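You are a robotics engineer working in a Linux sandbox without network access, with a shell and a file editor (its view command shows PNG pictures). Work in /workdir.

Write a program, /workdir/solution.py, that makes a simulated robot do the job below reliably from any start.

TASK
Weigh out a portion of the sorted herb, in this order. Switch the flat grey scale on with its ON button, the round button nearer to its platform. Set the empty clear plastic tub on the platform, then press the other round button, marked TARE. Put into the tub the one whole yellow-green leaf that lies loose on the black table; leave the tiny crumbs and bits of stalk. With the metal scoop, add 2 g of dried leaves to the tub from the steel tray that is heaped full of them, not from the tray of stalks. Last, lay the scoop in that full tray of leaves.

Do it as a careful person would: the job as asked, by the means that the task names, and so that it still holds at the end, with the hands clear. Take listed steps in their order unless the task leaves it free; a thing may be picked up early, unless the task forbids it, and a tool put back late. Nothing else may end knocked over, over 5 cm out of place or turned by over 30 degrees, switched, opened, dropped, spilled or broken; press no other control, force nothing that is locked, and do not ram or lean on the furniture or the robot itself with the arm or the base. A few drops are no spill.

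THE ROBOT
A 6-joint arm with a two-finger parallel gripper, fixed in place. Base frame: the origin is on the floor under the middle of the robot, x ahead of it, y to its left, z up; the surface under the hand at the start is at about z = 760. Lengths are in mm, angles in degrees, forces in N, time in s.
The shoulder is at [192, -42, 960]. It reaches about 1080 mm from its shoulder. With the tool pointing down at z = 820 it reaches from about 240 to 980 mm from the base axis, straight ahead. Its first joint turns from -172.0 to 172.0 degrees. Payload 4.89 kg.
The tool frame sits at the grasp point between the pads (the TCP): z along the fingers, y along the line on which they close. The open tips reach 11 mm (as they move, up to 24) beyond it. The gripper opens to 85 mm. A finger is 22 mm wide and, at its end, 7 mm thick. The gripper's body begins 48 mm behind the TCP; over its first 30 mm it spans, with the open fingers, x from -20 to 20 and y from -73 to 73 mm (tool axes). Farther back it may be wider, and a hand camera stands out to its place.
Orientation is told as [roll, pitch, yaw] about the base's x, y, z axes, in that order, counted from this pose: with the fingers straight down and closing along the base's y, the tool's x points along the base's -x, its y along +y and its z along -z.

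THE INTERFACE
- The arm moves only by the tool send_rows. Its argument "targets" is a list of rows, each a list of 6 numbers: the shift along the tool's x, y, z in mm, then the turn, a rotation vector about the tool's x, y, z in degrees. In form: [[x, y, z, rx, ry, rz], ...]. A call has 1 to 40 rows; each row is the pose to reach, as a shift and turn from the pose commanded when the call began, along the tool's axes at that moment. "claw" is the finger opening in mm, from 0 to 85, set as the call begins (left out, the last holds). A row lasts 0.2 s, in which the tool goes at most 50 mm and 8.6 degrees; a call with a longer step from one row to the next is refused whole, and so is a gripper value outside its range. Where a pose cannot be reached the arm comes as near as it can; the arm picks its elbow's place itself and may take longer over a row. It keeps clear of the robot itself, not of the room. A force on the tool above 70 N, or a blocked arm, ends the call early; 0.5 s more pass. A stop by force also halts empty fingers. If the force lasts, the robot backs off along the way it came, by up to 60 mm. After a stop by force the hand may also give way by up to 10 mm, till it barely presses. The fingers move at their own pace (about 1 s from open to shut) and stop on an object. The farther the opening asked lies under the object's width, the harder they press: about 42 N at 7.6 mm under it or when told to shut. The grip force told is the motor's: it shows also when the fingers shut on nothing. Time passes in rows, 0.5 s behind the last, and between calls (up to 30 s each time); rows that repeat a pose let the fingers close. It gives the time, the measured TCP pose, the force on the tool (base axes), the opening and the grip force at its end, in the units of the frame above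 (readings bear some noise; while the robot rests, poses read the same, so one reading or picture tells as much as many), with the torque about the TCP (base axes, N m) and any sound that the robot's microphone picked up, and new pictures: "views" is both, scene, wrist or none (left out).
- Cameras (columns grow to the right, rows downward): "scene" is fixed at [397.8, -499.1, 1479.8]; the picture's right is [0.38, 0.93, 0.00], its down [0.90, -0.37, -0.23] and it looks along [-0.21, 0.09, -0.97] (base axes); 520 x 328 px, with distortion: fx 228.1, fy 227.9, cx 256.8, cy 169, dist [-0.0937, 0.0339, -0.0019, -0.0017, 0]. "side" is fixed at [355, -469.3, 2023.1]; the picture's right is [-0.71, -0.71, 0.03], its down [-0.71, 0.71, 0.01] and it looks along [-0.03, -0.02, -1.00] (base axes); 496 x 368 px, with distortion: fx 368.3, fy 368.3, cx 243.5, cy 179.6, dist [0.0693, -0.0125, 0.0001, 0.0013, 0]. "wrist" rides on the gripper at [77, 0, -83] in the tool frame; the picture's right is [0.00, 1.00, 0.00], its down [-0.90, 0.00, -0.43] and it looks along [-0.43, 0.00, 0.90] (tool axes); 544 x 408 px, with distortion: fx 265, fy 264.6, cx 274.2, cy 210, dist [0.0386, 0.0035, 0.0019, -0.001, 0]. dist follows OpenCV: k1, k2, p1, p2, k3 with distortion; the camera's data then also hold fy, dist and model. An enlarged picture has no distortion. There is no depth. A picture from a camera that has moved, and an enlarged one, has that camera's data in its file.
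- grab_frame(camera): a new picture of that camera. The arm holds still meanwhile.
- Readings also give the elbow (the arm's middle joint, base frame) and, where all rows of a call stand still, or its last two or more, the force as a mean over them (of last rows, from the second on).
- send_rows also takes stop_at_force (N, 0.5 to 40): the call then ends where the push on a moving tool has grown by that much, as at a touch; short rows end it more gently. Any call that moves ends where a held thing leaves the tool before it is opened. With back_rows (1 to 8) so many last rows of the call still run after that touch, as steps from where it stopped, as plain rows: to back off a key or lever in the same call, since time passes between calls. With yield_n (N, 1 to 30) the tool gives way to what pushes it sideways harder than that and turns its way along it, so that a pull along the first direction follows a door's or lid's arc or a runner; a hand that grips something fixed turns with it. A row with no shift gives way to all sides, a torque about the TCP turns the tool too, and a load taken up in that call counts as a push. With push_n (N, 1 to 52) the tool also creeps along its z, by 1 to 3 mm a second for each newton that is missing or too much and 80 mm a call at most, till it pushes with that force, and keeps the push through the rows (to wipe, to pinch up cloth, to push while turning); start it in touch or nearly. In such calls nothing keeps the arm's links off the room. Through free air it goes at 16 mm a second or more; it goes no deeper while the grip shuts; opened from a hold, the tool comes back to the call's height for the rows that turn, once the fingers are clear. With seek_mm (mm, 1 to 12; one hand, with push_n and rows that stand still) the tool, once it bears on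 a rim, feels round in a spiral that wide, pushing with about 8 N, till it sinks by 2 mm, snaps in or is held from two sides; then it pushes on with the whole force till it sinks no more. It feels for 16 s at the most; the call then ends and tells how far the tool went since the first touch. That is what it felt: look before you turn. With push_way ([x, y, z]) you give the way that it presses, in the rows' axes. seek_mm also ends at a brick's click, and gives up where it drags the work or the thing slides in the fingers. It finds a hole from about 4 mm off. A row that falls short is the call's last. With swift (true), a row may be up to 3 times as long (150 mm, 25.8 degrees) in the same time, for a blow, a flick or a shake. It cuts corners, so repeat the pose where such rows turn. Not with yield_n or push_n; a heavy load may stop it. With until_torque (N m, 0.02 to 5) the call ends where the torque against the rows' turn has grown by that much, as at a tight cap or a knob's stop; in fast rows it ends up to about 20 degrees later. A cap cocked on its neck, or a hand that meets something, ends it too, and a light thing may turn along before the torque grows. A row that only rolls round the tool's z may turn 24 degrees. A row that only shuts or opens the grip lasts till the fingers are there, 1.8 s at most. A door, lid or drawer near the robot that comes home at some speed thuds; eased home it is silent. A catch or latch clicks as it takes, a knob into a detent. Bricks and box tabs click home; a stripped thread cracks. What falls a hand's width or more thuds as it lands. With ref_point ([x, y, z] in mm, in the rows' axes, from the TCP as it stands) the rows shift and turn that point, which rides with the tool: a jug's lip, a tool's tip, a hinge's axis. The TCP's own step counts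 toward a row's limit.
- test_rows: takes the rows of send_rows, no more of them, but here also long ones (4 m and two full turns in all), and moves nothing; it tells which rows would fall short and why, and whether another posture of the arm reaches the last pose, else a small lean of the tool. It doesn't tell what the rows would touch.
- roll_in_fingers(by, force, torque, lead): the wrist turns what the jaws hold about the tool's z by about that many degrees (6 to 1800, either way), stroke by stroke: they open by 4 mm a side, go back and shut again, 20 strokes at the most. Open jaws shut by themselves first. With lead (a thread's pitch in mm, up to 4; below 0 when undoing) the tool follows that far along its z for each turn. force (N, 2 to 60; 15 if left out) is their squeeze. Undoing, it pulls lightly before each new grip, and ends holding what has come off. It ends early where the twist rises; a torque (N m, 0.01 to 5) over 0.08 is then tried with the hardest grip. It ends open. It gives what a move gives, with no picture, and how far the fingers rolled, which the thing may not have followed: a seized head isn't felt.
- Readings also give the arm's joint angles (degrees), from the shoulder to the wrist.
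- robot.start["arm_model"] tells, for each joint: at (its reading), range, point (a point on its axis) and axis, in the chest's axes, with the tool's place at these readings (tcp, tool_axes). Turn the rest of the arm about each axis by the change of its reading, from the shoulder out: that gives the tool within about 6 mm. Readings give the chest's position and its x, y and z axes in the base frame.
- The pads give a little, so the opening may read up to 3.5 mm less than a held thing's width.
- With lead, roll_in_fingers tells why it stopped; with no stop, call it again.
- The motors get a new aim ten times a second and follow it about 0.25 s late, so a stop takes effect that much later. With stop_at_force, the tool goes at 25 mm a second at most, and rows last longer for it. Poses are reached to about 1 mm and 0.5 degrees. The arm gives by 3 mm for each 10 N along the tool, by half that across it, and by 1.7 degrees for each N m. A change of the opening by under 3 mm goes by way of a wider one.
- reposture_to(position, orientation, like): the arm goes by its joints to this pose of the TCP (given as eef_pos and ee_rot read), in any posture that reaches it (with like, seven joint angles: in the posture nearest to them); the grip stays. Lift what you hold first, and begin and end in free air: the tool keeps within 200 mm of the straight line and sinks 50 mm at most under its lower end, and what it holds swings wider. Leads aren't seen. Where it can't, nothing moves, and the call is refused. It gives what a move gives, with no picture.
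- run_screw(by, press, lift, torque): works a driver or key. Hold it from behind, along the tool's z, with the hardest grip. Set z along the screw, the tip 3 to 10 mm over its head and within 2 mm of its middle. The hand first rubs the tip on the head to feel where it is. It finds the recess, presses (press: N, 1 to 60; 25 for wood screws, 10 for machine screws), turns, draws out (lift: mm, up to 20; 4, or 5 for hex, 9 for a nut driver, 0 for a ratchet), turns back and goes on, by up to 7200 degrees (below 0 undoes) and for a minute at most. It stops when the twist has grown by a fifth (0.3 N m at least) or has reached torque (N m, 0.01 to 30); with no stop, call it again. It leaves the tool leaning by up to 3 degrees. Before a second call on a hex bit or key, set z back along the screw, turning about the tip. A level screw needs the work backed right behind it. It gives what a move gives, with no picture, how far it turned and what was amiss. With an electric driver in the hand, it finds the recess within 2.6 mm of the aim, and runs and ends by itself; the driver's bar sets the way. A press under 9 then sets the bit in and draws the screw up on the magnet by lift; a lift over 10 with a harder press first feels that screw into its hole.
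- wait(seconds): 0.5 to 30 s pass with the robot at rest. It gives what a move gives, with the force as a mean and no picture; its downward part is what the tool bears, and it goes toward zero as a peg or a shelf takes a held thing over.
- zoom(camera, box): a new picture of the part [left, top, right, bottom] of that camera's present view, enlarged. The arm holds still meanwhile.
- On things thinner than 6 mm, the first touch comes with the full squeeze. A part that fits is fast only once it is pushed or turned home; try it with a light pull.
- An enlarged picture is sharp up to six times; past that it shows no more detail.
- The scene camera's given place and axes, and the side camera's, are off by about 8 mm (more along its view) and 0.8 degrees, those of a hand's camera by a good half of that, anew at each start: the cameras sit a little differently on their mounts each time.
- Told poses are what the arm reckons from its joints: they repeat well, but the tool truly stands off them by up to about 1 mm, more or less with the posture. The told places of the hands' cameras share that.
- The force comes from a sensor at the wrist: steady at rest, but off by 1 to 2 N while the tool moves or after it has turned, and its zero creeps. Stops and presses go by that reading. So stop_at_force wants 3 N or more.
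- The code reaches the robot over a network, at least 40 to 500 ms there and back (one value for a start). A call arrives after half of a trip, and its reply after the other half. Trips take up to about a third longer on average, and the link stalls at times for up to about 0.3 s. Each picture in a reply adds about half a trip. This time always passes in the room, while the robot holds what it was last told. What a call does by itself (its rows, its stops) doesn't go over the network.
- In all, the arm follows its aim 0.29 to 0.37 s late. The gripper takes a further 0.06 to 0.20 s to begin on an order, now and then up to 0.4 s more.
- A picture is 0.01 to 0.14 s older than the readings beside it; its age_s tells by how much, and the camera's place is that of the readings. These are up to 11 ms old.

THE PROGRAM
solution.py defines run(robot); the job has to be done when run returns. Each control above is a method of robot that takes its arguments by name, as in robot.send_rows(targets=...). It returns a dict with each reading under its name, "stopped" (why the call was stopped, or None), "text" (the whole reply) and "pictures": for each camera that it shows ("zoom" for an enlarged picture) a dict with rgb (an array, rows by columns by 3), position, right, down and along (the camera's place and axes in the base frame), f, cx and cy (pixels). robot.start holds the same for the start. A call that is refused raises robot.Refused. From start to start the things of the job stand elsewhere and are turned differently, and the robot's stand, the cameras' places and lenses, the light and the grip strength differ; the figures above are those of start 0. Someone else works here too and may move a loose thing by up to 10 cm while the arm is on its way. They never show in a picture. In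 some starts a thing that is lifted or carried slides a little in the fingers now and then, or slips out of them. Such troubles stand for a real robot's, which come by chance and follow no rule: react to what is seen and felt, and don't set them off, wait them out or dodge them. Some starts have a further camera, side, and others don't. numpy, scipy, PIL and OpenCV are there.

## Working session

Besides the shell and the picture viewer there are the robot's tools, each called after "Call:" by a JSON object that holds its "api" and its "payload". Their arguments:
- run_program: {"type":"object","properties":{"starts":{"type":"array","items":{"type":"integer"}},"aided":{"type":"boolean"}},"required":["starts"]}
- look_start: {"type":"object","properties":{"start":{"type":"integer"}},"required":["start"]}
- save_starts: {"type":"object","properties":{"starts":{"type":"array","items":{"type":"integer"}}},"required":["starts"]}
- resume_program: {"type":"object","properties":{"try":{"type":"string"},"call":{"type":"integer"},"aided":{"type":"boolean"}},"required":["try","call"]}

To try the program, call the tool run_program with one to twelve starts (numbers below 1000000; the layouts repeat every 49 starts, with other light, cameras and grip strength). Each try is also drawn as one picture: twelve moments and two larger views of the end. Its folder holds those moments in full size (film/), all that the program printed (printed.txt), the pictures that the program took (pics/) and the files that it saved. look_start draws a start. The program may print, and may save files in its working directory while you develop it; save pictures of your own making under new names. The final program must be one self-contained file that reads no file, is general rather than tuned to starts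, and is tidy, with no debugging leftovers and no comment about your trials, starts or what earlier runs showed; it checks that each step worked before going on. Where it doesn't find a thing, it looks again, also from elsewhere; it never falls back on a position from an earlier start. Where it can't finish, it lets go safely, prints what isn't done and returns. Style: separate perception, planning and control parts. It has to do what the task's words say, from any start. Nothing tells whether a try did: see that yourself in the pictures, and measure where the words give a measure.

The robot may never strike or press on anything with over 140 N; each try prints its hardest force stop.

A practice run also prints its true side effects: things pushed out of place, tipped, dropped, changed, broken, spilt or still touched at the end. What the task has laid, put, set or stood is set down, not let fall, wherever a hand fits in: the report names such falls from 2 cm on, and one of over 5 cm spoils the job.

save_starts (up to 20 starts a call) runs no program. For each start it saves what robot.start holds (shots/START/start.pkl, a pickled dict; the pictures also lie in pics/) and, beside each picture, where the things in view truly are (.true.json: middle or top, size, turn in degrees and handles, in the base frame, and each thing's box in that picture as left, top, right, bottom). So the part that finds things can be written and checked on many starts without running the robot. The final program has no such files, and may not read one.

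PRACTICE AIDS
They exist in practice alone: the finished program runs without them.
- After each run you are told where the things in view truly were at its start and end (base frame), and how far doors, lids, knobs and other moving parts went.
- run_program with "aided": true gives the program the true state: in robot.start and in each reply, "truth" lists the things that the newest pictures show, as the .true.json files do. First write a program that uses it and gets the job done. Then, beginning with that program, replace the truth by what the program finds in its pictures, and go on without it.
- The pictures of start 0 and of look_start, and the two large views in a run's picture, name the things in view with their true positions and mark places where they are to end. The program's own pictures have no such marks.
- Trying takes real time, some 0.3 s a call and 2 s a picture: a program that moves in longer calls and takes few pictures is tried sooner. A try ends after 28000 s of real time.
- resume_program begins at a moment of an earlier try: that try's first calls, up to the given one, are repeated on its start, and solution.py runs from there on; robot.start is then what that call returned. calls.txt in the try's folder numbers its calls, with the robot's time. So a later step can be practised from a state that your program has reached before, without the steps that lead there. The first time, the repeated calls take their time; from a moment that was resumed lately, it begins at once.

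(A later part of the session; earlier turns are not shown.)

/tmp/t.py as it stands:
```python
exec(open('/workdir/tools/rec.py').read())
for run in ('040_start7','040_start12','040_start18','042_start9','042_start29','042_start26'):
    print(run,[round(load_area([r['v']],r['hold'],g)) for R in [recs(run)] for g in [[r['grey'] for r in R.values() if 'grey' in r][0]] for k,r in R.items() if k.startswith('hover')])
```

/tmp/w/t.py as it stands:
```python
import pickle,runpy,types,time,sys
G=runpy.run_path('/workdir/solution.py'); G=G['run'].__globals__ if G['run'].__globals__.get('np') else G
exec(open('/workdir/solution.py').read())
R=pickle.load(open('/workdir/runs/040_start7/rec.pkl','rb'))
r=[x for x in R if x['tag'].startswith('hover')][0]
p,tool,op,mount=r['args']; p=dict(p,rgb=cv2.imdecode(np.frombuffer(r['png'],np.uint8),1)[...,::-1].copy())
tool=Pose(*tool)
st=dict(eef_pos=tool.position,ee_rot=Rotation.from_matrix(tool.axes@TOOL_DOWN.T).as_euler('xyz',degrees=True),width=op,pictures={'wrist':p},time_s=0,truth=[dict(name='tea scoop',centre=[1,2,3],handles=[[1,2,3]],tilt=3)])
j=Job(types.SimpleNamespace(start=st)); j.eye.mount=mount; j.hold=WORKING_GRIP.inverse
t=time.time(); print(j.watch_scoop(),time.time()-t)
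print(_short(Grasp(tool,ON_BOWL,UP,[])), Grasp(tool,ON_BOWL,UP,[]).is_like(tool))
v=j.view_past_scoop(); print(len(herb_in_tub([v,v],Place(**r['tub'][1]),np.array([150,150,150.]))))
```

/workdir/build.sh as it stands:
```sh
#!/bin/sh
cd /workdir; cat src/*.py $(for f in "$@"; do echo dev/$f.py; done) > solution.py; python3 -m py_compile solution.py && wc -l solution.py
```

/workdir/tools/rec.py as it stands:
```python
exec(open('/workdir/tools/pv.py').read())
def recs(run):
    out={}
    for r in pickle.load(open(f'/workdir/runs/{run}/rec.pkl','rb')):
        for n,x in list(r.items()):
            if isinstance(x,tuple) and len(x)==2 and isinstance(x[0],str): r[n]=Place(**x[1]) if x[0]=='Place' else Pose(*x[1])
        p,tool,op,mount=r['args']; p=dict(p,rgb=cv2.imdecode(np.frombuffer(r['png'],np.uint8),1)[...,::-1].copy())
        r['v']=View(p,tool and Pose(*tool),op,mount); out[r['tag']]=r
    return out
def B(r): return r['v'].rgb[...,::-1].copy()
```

```bash
cd /workdir && cat src/d_planning.py src/e_control.py src/g_run.py
```

```text
# ======================================================================================================
# Planning
# ======================================================================================================

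def twist_between(begin, end):
    """The turn about the vertical from one pose to another, the short way round."""
    quaternion = Rotation.from_matrix(end.axes @ begin.axes.T).as_quat()
    return wrap(2 * np.degrees(np.arctan2(quaternion[2], quaternion[3])))


def glide(begin, end, speed=45.0, spin=8.0, pivot=(0, 0, 0), long_way=False, ease=False):
    """Poses after `begin` up to `end`, `speed` mm and `spin` degrees apart; the tool's `pivot` goes straight."""
    twist = twist_between(begin, end)
    swing = Rotation.from_matrix(turn("z", -twist) @ end.axes @ begin.axes.T).as_rotvec()
    if long_way:
        twist -= np.copysign(360.0, twist)
    first, last = begin.at(pivot), end.at(pivot)
    angle = np.hypot(twist, np.degrees(np.linalg.norm(swing)))
    way = np.linalg.norm(last - first) + np.radians(angle) * np.linalg.norm(pivot)
    count = max(1, int(np.ceil(max(way / speed, angle / spin) * (np.pi / 2 if ease else 1))))
    parts = np.arange(1, count + 1) / count
    poses = []
    for part in (1 - np.cos(np.pi * parts)) / 2 if ease else parts:
        axes = turn("z", twist * part) @ Rotation.from_rotvec(swing * part).as_matrix() @ begin.axes
        poses.append(Pose(first + (last - first) * part - axes @ pivot, axes))
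    return poses


def sketch(begin, end, long_way=False):
    """A way in few poses, enough to test it."""
    return glide(begin, end, speed=250, spin=35, long_way=long_way)


def viewpoints(point, heading, distance):
    """Tool poses from which the hand's camera sees a point above the fingers, the most wanted first."""
    sight = turn("y", -12.5) @ UP
    for swerve in (0, 30, -30, 60, -60):
        for lean in (12.5, 0, -12, -25):
            axes = tool_axes(heading + swerve, lean)
            yield Pose(point - axes @ (sight * distance + LENS_IN_TOOL), axes)


@dataclass
class Block:
    """The room that a thing takes up above the table, in its own frame; with a wall it is open inside."""
    place: Place
    x: tuple
    y: tuple
    height: float
    rounding: float = 10.0
    wall: float = np.inf
    taper: float = 0.0

    def beside(self, points):
        """How far points lie outside the footprint."""
        local = Place(self.place.x, self.place.y, yaw=self.place.yaw).local(points)
        beyond = np.abs(local[..., :2] - [np.mean(self.x), np.mean(self.y)])
        beyond -= np.array([np.ptp(self.x), np.ptp(self.y)]) / 2 - self.rounding
        return np.linalg.norm(np.maximum(beyond, 0), axis=-1) + np.minimum(beyond.max(axis=-1), 0) - self.rounding

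    def gaps(self, points):
        above = points[..., 2] - TABLE_Z - self.height
        beside = self.beside(points) - self.taper * np.minimum(above, 0)
        return np.maximum.reduce([beside, -beside - self.wall, above])


def clearance(points, blocks):
    return min((float(block.gaps(points).min()) for block in blocks), default=np.inf)


def scale_block(scale):
    return Block(scale, (-148, 85), (-83, 83), PLATFORM_HEIGHT)


def tub_block(tub):
    return Block(tub, (-74, 74), (-94, 94), tub.z - TABLE_Z + TUB_HEIGHT, 24, wall=7, taper=0.3)


def tray_block(tray):
    return Block(tray, (-160, 160), (-113, 113), 45, 30, wall=17)


def scoop_blocks(scoop):
    return [Block(scoop, (0, 102), (-30, 30), 35), Block(scoop, (-67, 0), (-11, 11), 33)]


def hand_points(opening):
    """Points on the outside of the gripper and its camera, in the tool frame."""
    half = opening / 2
    depths, thick = (-200, -100, -71, -27, 2, 24), (50, 45, 20, 17, 11, 11)
    wide = (50, 50, 71, half + 33, half + 15, half + 7)
    rings = [box_corners(np.interp(z, depths, thick) * np.linspace(-1, 1, 3),
                         np.interp(z, depths, wide) * np.linspace(-1, 1, 9), (z,)) for z in range(24, -201, -8)]
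    return np.vstack(rings + [box_corners((50, 75, 100), (-30, 0, 30), (-68, -105))])


class Jaws(NamedTuple):
    """Openings of the fingers: to get round a thing, to squeeze it, and between which it is held well."""
    wide: float
    asked: float
    least: float
    most: float


ON_TUB_WALL = Jaws(38, 0, 2, 14)
ACROSS_LEAF, ALONG_LEAF = Jaws(43, 20, 24.7, 28), Jaws(62, 40, 42.2, 46)
ON_HANDLE, ON_BOWL = Jaws(34, 0, 12, 24), Jaws(78, 0, 50, 66)


def above_table(pose, jaws, gap):
    """The pose, raised where need be so that the closed fingers keep a gap to the table."""
    half = jaws.least / 2 + 7
    tips = pose.at(box_corners((-11, 11), (-half, half), (finger_reach(jaws.least),)))
    return pose.shifted(UP * max(TABLE_Z + gap - tips[:, 2].min(), 0))


@dataclass
class Grasp:
    """How to take a thing, and where to carry it. The hand may be stopped `spare` mm short of the pose."""
    pose: Pose
    jaws: Jaws
    back: np.ndarray
    onward: list
    cost: float = 0.0
    spare: float = 0.0

    def backed(self, distance):
        return self.pose.shifted(self.back * distance)

    @property
    def overhead(self):
        return Pose(self.pose.position + UP * 150, tool_axes(heading_of(self.pose.axes[:, 0])))

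    @property
    def path(self):
        """The whole way, with a turn to either side that keeps it off the ends of the wrist's range."""
        turned = [Pose(self.pose.position, turn("z", angle) @ self.pose.axes) for angle in (-7, 7)]
        return [self.overhead, self.backed(110)] + turned + self.onward

    def is_like(self, pose):
        return np.linalg.norm(self.pose.position - pose.position) < 14 and angle_between(self.pose.axes, pose.axes) < 14

    def following(self, old, new):
        """The same grasp on a thing that has been seen a little off its old place."""
        change = Place(*new.origin, new.yaw).pose @ Place(*old.origin, old.yaw).pose.inverse
        return replace(self, pose=change @ self.pose, back=change.axes @ self.back)


def cheapest_first(grasps):
    return sorted(grasps, key=lambda grasp: grasp.cost)


def tub_grasps(tub, scale):
    """Pinches of a wall of the tub, each with the way to the platform; walls toward the robot come first."""
    grasps = []
    for wall in (0, 90, 180, 270):
        grip = toward(wall) * (TUB_HALF[wall // 90 % 2] - 3.3) + UP * TUB_HEIGHT
        for side in (-1, 1):
            hold = Pose(grip, tool_axes(wall + 90 * side, 0, 13 * side))
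            pose = tub.pose @ hold
            for yaw in (scale.yaw, scale.yaw + 180):
                goal = Place(scale.x, scale.y, TABLE_Z + PLATFORM_HEIGHT, yaw).pose @ hold
                above = goal.shifted(UP * 22)
                lifted = Pose(np.r_[pose.position[:2], max(above.position[2], pose.position[2] + 25)], pose.axes)
                cost = (scale.local(pose.position)[0] + 0.3 * scale.local(goal.position)[0]
                        + 0.4 * abs(wrap(yaw - tub.yaw)) + 20 * (wall % 180 > 0) + 5 * side)
                onward = [lifted] + sketch(lifted, above) + [goal]
                grasps.append(Grasp(pose, ON_TUB_WALL, -pose.axes[:, 2], onward, cost))
    return cheapest_first(grasps)


def free_spot(scale):
    """Open table beside the scale, where the scoop can be turned round or laid down."""
    return Place(*scale.at([-50, 280, 0])[:2], TABLE_Z + SCOOP_DEPTH, scale.yaw + 90)


def leaf_pinches():
    """Each pinch is (jaws, skew, lean, offset, cost). A slanting one turns the leaf and grips it or drives it on."""
    for lean, offset in product((0, 8, -8, 15, -15), (0, 4, -4, 8, -8)):
        cost = 0.25 * lean ** 2 + 3 * abs(offset)
        for skew in (0, 12, -12):
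            yield ACROSS_LEAF, skew, lean, offset, cost + abs(skew)
        for skew in (0, 8, -8):
            yield ALONG_LEAF, 90 + skew, lean, offset, cost + 45 + 2 * abs(skew)
        for skew in (25, -25, 40, -40, 55, -55, 70, -70):
            span = np.hypot(LEAF_WIDTH * np.cos(np.radians(skew)), LEAF_LENGTH * np.sin(np.radians(skew)))
            yield ACROSS_LEAF._replace(wide=span + 16, most=46), skew, lean, offset, cost + 60 + abs(skew)


def leaf_grasps(leaf, tub, blocks, failed):
    """Pinches of the leaf, each with the way into the tub. Those like a `failed` pose come later, and so do
    those that would squeeze the leaf toward the tub."""
    outward = toward(heading_of(leaf.origin - tub.origin)) * (tub_block(tub).beside(leaf.origin) < 50)
    over_rim = tub.z - TABLE_Z + TUB_HEIGHT + 7
    grasps = []
    for (jaws, skew, lean, offset, cost), about in product(leaf_pinches(), (0, 180)):
        heading = leaf.yaw + about + skew
        axes, spot = tool_axes(heading, lean), leaf.origin + toward(heading) * offset
        pose = above_table(Pose(spot - axes @ [-0.35 * lean, 0, 22], axes), jaws, 3)
        room = clearance(pose.at(hand_points(jaws.wide)), blocks)
        if room <= 1:
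            continue
        across = (tub.at([0, -22, 0]) - spot) * [1, 1, 0]
        onward = [pose.shifted(25 * outward + UP * 12), pose.shifted(25 * outward + UP * over_rim),
                  pose.shifted(across + UP * over_rim), pose.shifted(across + UP * (over_rim - 43))]
        cost += (12 * max(0, 5 - room) + 4 * max(0, (spot - leaf.origin) @ outward)
                 + 0.05 * abs(wrap(heading - tub.yaw - 150))
                 + 50 * sum(abs(wrap(twist_between(pose, other), 180)) < 14 for other in failed))
        grasps.append(Grasp(pose, jaws, -axes[:, 2], onward, cost))
    return cheapest_first(grasps)[:40]


WORKING_LEAN = 42.0
WORKING_GRIP = Pose(np.array([21.0, 0.0, 0.0]), tool_axes(0, WORKING_LEAN))
FIT_TO_DIG, FIT_TO_POUR = 1.0, 1.6


def handle_grip(scoop, lean, skew, tilt, raised):
    """The tool's pose on the scoop's handle, just behind the back plate."""
    behind = 5 + 23.5 * abs(np.sin(np.radians(lean))) + 11 * np.cos(np.radians(lean))
    frame = turn("ZYX", [scoop.yaw + skew, scoop.pitch, tilt])
    spot = scoop.at([-behind, 0, SCOOP_NECK[2]]) + (6 + raised) * frame[:, 2]
    return above_table(Pose(spot, frame @ tool_axes(0, lean)), ON_HANDLE, 2)


def bowl_grip(scoop, along, about):
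    """The tool's pose straight over the two rims of the scoop's bowl."""
    frame = turn("ZYX", [scoop.yaw, scoop.pitch, wrap(scoop.roll, 180)])
    return above_table(Pose(scoop.at([along, 0, 0]) + 7 * frame[:, 2], frame @ tool_axes(about)), ON_BOWL, 4)


def working_grip(scoop, skew=0.0):
    """The tool's pose square on the rims at the back of the bowl, leaning along the handle, which lies under it."""
    frame = turn("ZYX", [scoop.yaw + skew, scoop.pitch, np.clip(wrap(scoop.roll), -15, 15)])
    return above_table(Pose(scoop.origin, frame) @ WORKING_GRIP, ON_BOWL, 1.5)


def scoop_grips(scoop):
    """Each grip is (pose, jaws, cost). Only the working grip, which costs least, can dig."""
    if abs(wrap(scoop.roll)) < 23 and -22 < scoop.pitch < 10:
        for skew in (0, 5, -5):
            yield working_grip(scoop, skew), ON_BOWL, 4 * abs(skew)
    for skew, raised in product((0, 6, -6, 12, -12), (0, 6, 12)):
        for lean, tilt, cost in ((0, 0, 200), (0, 20, 250), (0, -20, 250), (-20, 0, 300)):
            yield handle_grip(scoop, lean, skew, tilt, raised), ON_HANDLE, cost + 3 * abs(skew) + 12 * raised
    if abs(wrap(scoop.roll, 180)) < 45:
        for (along, cost), about in product(((24, 0), (40, 20), (10, 30)), (0, 180)):
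            yield bowl_grip(scoop, along, about), ON_BOWL, (330 if is_upturned(scoop) else 150) + cost + about / 4


def scoop_grasps(scoop, scale, blocks):
    """Grips on the scoop, each with the way to open table: the one to work with, else one to move it first."""
    def stays_over_bench(pose):
        wrist = pose.at([0, 0, -300])
        from_scale = np.linalg.norm(scale.local(wrist)[:2])
        return from_scale < max(460, scoop.distance(scale) + 60) and np.hypot(*wrist[:2]) > 300

    solids = [replace(block, wall=np.inf) for block in blocks]
    grasps = []
    for pose, jaws, cost in scoop_grips(scoop):
        room = clearance(pose.at(hand_points(jaws.wide)), blocks)
        if room <= 0:
            continue
        flat = replace(scoop, pitch=0, roll=0)
        parked = free_spot(scale).pose @ flat.pose.inverse @ pose
        held = np.vstack([(pose.inverse @ scoop.pose).at(SCOOP_POINTS), hand_points(jaws.most)])
        for long_way in (False, True):
            for lift in (25, 50, 85):
                lifted = pose.shifted(UP * lift)
                above = parked.shifted(UP * (lift + max(pose.position[2] - parked.position[2], 0)))
                way = glide(lifted, above, 30, 12, long_way=long_way)
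                if lift == 85 or min(clearance(step.at(held), solids) for step in [lifted] + way) > 12:
                    break
            if all(stays_over_bench(step) for step in [lifted] + way):
                grasps.append(Grasp(pose, jaws, UP, [lifted] + sketch(lifted, above, long_way),
                                    cost + 30 * max(0, 7 - room) + 10 * long_way, spare=11))
    return cheapest_first(grasps)


def rolling_over(scale):
    """From an upright grip on the handle: the hand rolls so far that an upturned scoop tips onto its bowl."""
    spot = scale.at([-130, 260, 0])
    rolled = tool_axes(scale.yaw + 90, 0, 75)
    return [Pose(spot + UP * 110, tool_axes(scale.yaw + 90)), Pose(spot + UP * 110, rolled),
            Pose(spot + UP * 56, rolled)]


def points_ahead(hold):
    """Whether the scoop points away from the hand's camera side and is right side up, as in the working grip."""
    return angle_between(hold.axes, WORKING_GRIP.inverse.axes) < 70


def strayed(hold):
    """How far the scoop sits from the working grip, as a share of the slide or turn with which it can still dig."""
    spin = Rotation.from_matrix(WORKING_GRIP.axes @ hold.axes).as_rotvec(degrees=True)
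    slide = hold.inverse.position - WORKING_GRIP.position
    return float(np.abs(np.r_[spin / (14, 13, 8), slide / (14, 8, 9)]).max())


class Scooping:
    """Ways for the tool that holds the scoop, told by where the scoop's lip is and how far it points down."""

    DIG_PITCH = 34.0
    DIG_HEADING, EMPTY_HEADING = 70.0, 165.0
    POUR_HEADINGS = (115.0, 130.0, 100.0)
    LEAN_RANGE = (-72.0, 50.0)

    def __init__(self, hold):
        self.lip = hold.at(SCOOP_LIP)
        self.lean = float(np.degrees(np.arctan2(hold.axes[2, 0], hold.axes[0, 0])))

    def pose(self, frame, lip, pitch, heading):
        axes = tool_axes(frame.yaw + heading, np.clip(self.lean - pitch, *self.LEAN_RANGE))
        return Pose(frame.at(lip) - axes @ self.lip, axes)

    def through(self, begin, frame, *legs):
        """Each leg is (lip, pitch, heading, mm a row)."""
        poses = [begin]
        for lip, pitch, heading, speed in legs:
            poses += glide(poses[-1], self.pose(frame, lip, pitch, heading), speed, min(7.0, 1.5 + speed / 4),
                           self.lip, ease=speed > 30)
        return poses[1:]

    def over_tray(self, begin, tray, side=0):
        """To the place above the heap; from low down, first straight up to above the tray's rim."""
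        lip = tray.local(begin.at(self.lip))
        rising = [(np.r_[lip[:2], 75], -5, heading_of(begin.axes[:, 0]) - tray.yaw, 20)] * bool(lip[2] < 60)
        return self.through(begin, tray, *rising, ([-50 + 15 * side, 30, 105], -5, self.DIG_HEADING, 25))

    def dig(self, begin, tray, spot, height):
        """Slices along the blade down to `height` at a spot of the heap, and comes up with the bowl level.

        Leaves that are pressed under the lip, or pushed far by it, stay hooked on it.
        """
        def leg(along, level, pitch, speed):
            return np.r_[spot, level] + toward(self.DIG_HEADING) * along, pitch, self.DIG_HEADING, speed

        entry = -4 - (46 - height) / np.tan(np.radians(self.DIG_PITCH))
        return self.through(begin, tray, leg(entry, 80, 22, 30), leg(entry, 46, self.DIG_PITCH, 20),
                            leg(-4, height, self.DIG_PITCH, 6), leg(0, height, self.DIG_PITCH - 3, 7),
                            leg(8, 55, 0, 6), ([-50, 35, 100], -15, self.DIG_HEADING, 20))

    def empty(self, begin, tray):
        """Tips the bowl out over the heap, with the hand swung toward the robot and away from the tall jar."""
        return self.through(begin, tray, ([-50, -25, 70], self.lean - 5, 80, 22),
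                            ([-50, -25, 65], self.lean + 25, self.EMPTY_HEADING, 22),
                            ([-40, -25, 69], 120, self.EMPTY_HEADING, 22))

    def come_up(self, begin, tray):
        return self.through(begin, tray, ([-50, -25, 65], self.lean + 25, self.EMPTY_HEADING, 22),
                            ([-50, -25, 70], self.lean - 5, 80, 22))

    def hover(self, begin, scale, speed):
        """Level over the tub, where the camera sees the display beside the scoop."""
        return self.through(begin, scale, ([0, 15, 115], -3, 88, speed))

    def tip_out(self, begin, scale, heading):
        """Tips the bowl past upright, with its lip just over the middle of the tub."""
        return self.through(begin, scale, ([0, 12, 88], 35, heading, 22), ([0, 7, 72], 65, heading, 22),
                            ([0, 0, 72], 112, heading, 22))

    def tip_back(self, begin, scale, heading):
        return self.through(begin, scale, ([0, 0, 88], 60, heading, 25))

    def park(self, begin, scale):
        """Up clear of things, then over to the free spot and down to just above the table."""
        here, spot = scale.local(begin.at(self.lip)), np.array([-50, 380, 42])
        height = here[2] if np.linalg.norm(here[:2] - spot[:2]) < 60 else max(here[2], 110)
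        rising = glide(begin, begin.shifted(UP * (height - here[2])), 20)
        return rising + self.through(rising[-1], scale, (np.r_[spot[:2], height], 0, 90, 25), (spot, 0, 90, 15))

    def lay(self, begin, tray):
        """Level over the heap, with the handle and the fingers inside the tray's rim."""
        return self.through(begin, tray, ([55, 42, 105], 0, 30, 35), ([55, 42, 48], 0, 30, 20))


# A scoop that tilts in the fingers sinks at its back and keeps its lip in place, so digs go by the grip as taken.
DIGGING = Scooping(WORKING_GRIP.inverse)


def shaking(pose, size):
    """To and fro along the level line in which the scoop points."""
    offset = toward(heading_of(pose.axes[:, 1]) + 90) * size
    return [pose.shifted(offset * sign) for sign in (1, -1, 1, -1, 1, -1, 0)]


def thickest_spot(points, avoid):
    """Where points lie closest together, at least a hand's pinch away from a spot if that can be."""
    points = points[::7]
    if not len(points):
        raise StepFailed("no leaves were seen in the tub")
    apart = np.linalg.norm(points[:, None] - points, axis=2)
    clear = np.linalg.norm(points - avoid, axis=1).clip(max=42)
    return points[np.argmax((apart < 13).sum(axis=1) + 10 * clear)]


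def pinch_in_tub(tub, spot):
    """The tool's pose just over the tub's floor for a pinch at a spot; the fingers close along the tub."""
    x, y = np.clip(tub.local(spot)[:2], (-42, -32), (42, 32))
    return Pose(tub.at([x, y, 36]), tool_axes(tub.yaw + 180))


class Portion:
    """Tells how much may still be added, from the area that each load of leaves has covered on the scoop.

    The display rounds to whole grams and shows anything under two as zero, so it hides how near the goal is.
    """

    GRAMS = 2
    WHOLE_LEAF_MASS = 0.15
    LEAST_LOAD_PER_GRAM, SMALL_LOAD = 1050.0, 420.0

    def __init__(self):
        self.most_in_tub = self.WHOLE_LEAF_MASS

    def add(self, load):
        self.most_in_tub += load / self.LEAST_LOAD_PER_GRAM

    def note(self, shown):
        self.most_in_tub = float(np.clip(self.most_in_tub, shown - 0.5, max(shown, 1) + 0.5))

    @property
    def largest_load(self):
        return (self.GRAMS + 0.42 - self.most_in_tub) * self.LEAST_LOAD_PER_GRAM

    @property
    def has_room(self):
        return self.largest_load > self.SMALL_LOAD


def dig_height(load):
    """The height of the lip with which a dig takes up somewhat less than a load."""
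    return float(np.interp(load, (0, 500, 950, 1500, 2100), (27, 21, 16, 12, 8)))


# ======================================================================================================
# Control
# ======================================================================================================

class StepFailed(Exception):
    """A step of the job could not be brought to its end."""


class Mishap(Exception):
    """A try at a step went wrong; the step may be tried again."""


class FellShort(Mishap):
    """The arm could not reach a pose."""


class Arm:
    """Moves the tool between poses in the base frame and keeps track of the commanded pose."""

    MAX_ROWS = 40

    def __init__(self, robot):
        self.robot = robot
        self.reply = robot.start
        self.pose = pose_of(robot.start)
        self.holding = False

    @property
    def width(self):
        return self.reply["width"]

    def _rows(self, poses):
        relative = [self.pose.inverse @ pose for pose in poses]
        return np.array([np.r_[step.position, Rotation.from_matrix(step.axes).as_rotvec(degrees=True)]
                         for step in relative])

    def can_follow(self, poses):
        """The test takes a row's turn as it is written, so turns are counted on past half a circle."""
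        rows, last = self._rows(poses), np.zeros(3)
        for row in rows:
            axis = row[3:] / max(np.linalg.norm(row[3:]), 1e-9)
            row[3:] += 360 * axis * np.round((last - row[3:]) @ axis / 360)
            last = row[3:]
        try:
            return "would fall short" not in self.robot.test_rows(targets=rows.tolist())["text"]
        except self.robot.Refused:
            return False

    def way_round(self, goal, *onward):
        """Whether the arm must turn the long way round to a pose and go on from there; None if it cannot."""
        for long_way in (False, True) if abs(twist_between(self.pose, goal)) > 10 else (False,):
            if self.can_follow(sketch(self.pose, goal, long_way) + list(onward)):
                return long_way
        return None

    def follow(self, poses, views=None, **options):
        """Runs through the poses. Returns False if a touch that was asked for ends the way early."""
        for first in range(0, len(poses), self.MAX_ROWS):
            batch = poses[first:first + self.MAX_ROWS]
            if views and first + self.MAX_ROWS >= len(poses):
                options["views"] = views
            begin, self.reply = self.pose, self.robot.send_rows(targets=self._rows(batch).tolist(), **options)
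            self.pose = pose_of(self.reply)
            why = self.reply["stopped"]
            if why and "left the tool" in why:
                self.lose_hold()
            if why and "stop_at_force" in options:
                if "row's line" in why:
                    self.pose = self._nearest_on([begin] + batch)
                return False
            if why:
                raise Mishap(why)
            if "out of reach" in self.reply["text"]:
                raise FellShort("a pose was out of reach")
            astray = (np.linalg.norm(self.pose.position - batch[-1].position) > 2
                      or angle_between(self.pose.axes, batch[-1].axes) > 1)
            if not astray or np.linalg.norm(self.reply["wrist_force"]) > 4:
                self.pose = batch[-1]
        return True

    def lose_hold(self):
        self.holding = False
        raise Mishap("what the fingers held slipped out of them")

    def _nearest_on(self, path):
        nearest = []
        for begin, end in zip(path, path[1:]):
            step = end.position - begin.position
            part = np.clip((self.pose.position - begin.position) @ step / max(step @ step, 1e-9), 0, 1)
            nearest.append(Pose(begin.position + step * part, end.axes))
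        return min(nearest, key=lambda pose: np.linalg.norm(pose.position - self.pose.position))

    def move(self, *goals, speed=45.0, spin=8.0, **options):
        poses = [self.pose]
        for goal in goals:
            poses += glide(poses[-1], goal, speed, spin)
        return self.follow(poses[1:], **options)

    def travel(self, goal, *onward, **options):
        """Goes through free air to a pose from which `onward` can follow; returns False if there is no way."""
        begin, long_way = self.pose, self.way_round(goal, *onward)
        try:
            return long_way is not None and self.follow(glide(begin, goal, long_way=long_way), **options)
        except FellShort:
            self.follow(glide(self.pose, begin, long_way=long_way and self.way_round(begin)))
            return False

    def shift(self, offset, **options):
        return self.move(self.pose.shifted(offset), **options)

    def rise_to(self, height, **options):
        if self.pose.position[2] < height:
            self.shift(UP * (height - self.pose.position[2]), **options)

    def touch(self, offset, force, speed=2.0):
        """Moves slowly by at most `offset`; returns whether the tool met something."""
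        return not self.shift(offset, speed=speed, stop_at_force=force)

    def grip(self, opening):
        self.follow([self.pose] * 2, claw=opening)
        return self.width

    def pause(self, seconds):
        self.reply = self.robot.wait(seconds=seconds)


class Eye:
    """The camera on the hand."""

    def __init__(self, arm):
        self.arm = arm
        self.mount = np.zeros(6)

    def _view(self, picture):
        return View(picture, pose_of(self.arm.reply), self.arm.width, self.mount)

    def view(self):
        """The picture that came with the last move, or else a new one."""
        picture = self.arm.reply["pictures"].get("wrist")
        return self._view(picture) if picture else self.fresh_view()

    def fresh_view(self):
        return self._view(self.arm.robot.grab_frame(camera="wrist")["pictures"]["wrist"])

    def enlarged(self, view, point, half):
        """A new, enlarged picture of what lies within `half` mm of a point in the present view."""
        middle, extent = view.project(point), np.array([4 / 3, 1]) * half / view.mm_per_pixel(point)
        box = np.r_[np.clip(middle - extent, 0, view.size - 40), np.clip(middle + extent, 40, view.size)]
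        return self._view(self.arm.robot.zoom(camera="wrist", box=[int(edge) for edge in box])["pictures"]["zoom"])

    def look_at(self, point, heading, distance, **options):
        """Brings the camera over a point and returns the view; None if the arm gets nowhere near."""
        self.arm.rise_to(TABLE_Z + 130)
        for pose in viewpoints(point, heading, distance):
            if self.arm.travel(pose, views="wrist", **options):
                return self.view()
        return None


def run(robot):
    job = Job(robot)
    for number, (_, step) in enumerate(job.steps):
        try:
            step()
        except (StepFailed, Mishap, robot.Refused) as trouble:
            print(f"Stopped: {trouble}. Not done: {'; '.join(name for name, _ in job.steps[number:])}.")
            try:
                job.let_go()
            except (Mishap, robot.Refused) as further:
                print(f"The hand could not be taken clear: {further}.")
            return
    print("Done: the leaf and 2 g of dried leaves are in the tub, and the scoop lies in the tray.")
```

```bash
cd /workdir && ./build.sh aid2 r3 && mkdir -p /tmp/w && cd /tmp/w && sed -i 's/herb_in_tub(\[v,v\]/herb_in_tub(v/' t.py && python3 t.py; cat log.txt; cd /workdir; python3 -m pyflakes solution.py 2>&1 | head
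```

```text
1978 solution.py
None 0.3767571449279785
Grasp(Pose[678.3, -328.1, 891.5][179.6, -45.3, 87.9] c0) True
22
0s #0 p0   scoop_in_hand = Pose[-8.6, 0.0, -6.7][177.4, -42.1, -0.7]
SEAT 0.72 roll -3 lean 42 yaw -1 x 11 z 1 | true centre [ 271.  695. -901.] handle [ 271.  695. -901.] slope 0 tilt 3
python3.13: No module named pyflakes
```

```bash
cd /workdir && ls runs | awk -F_ '$1>=28' | tr '\n' ' '; nproc
```

```text
028_start9 029_start9 030_start26 031_start7 032_start1 032_start26 032_start5 032_start7 032_start9 033_start0 033_start1 033_start26 033_start35 033_start7 033_start9 034_start0 034_start1 034_start9 035_start0 035_start1 035_start26 035_start35 035_start7 035_start9 036_start26 037_start26 038_start9 039_start7 040_start0 040_start12 040_start15 040_start18 040_start21 040_start26 040_start29 040_start35 040_start7 040_start9 041_start0 041_start21 041_start26 041_start29 041_start35 041_start9 042_start0 042_start21 042_start26 042_start29 042_start35 042_start9 043_start0 044_start0 045_start0 2
```

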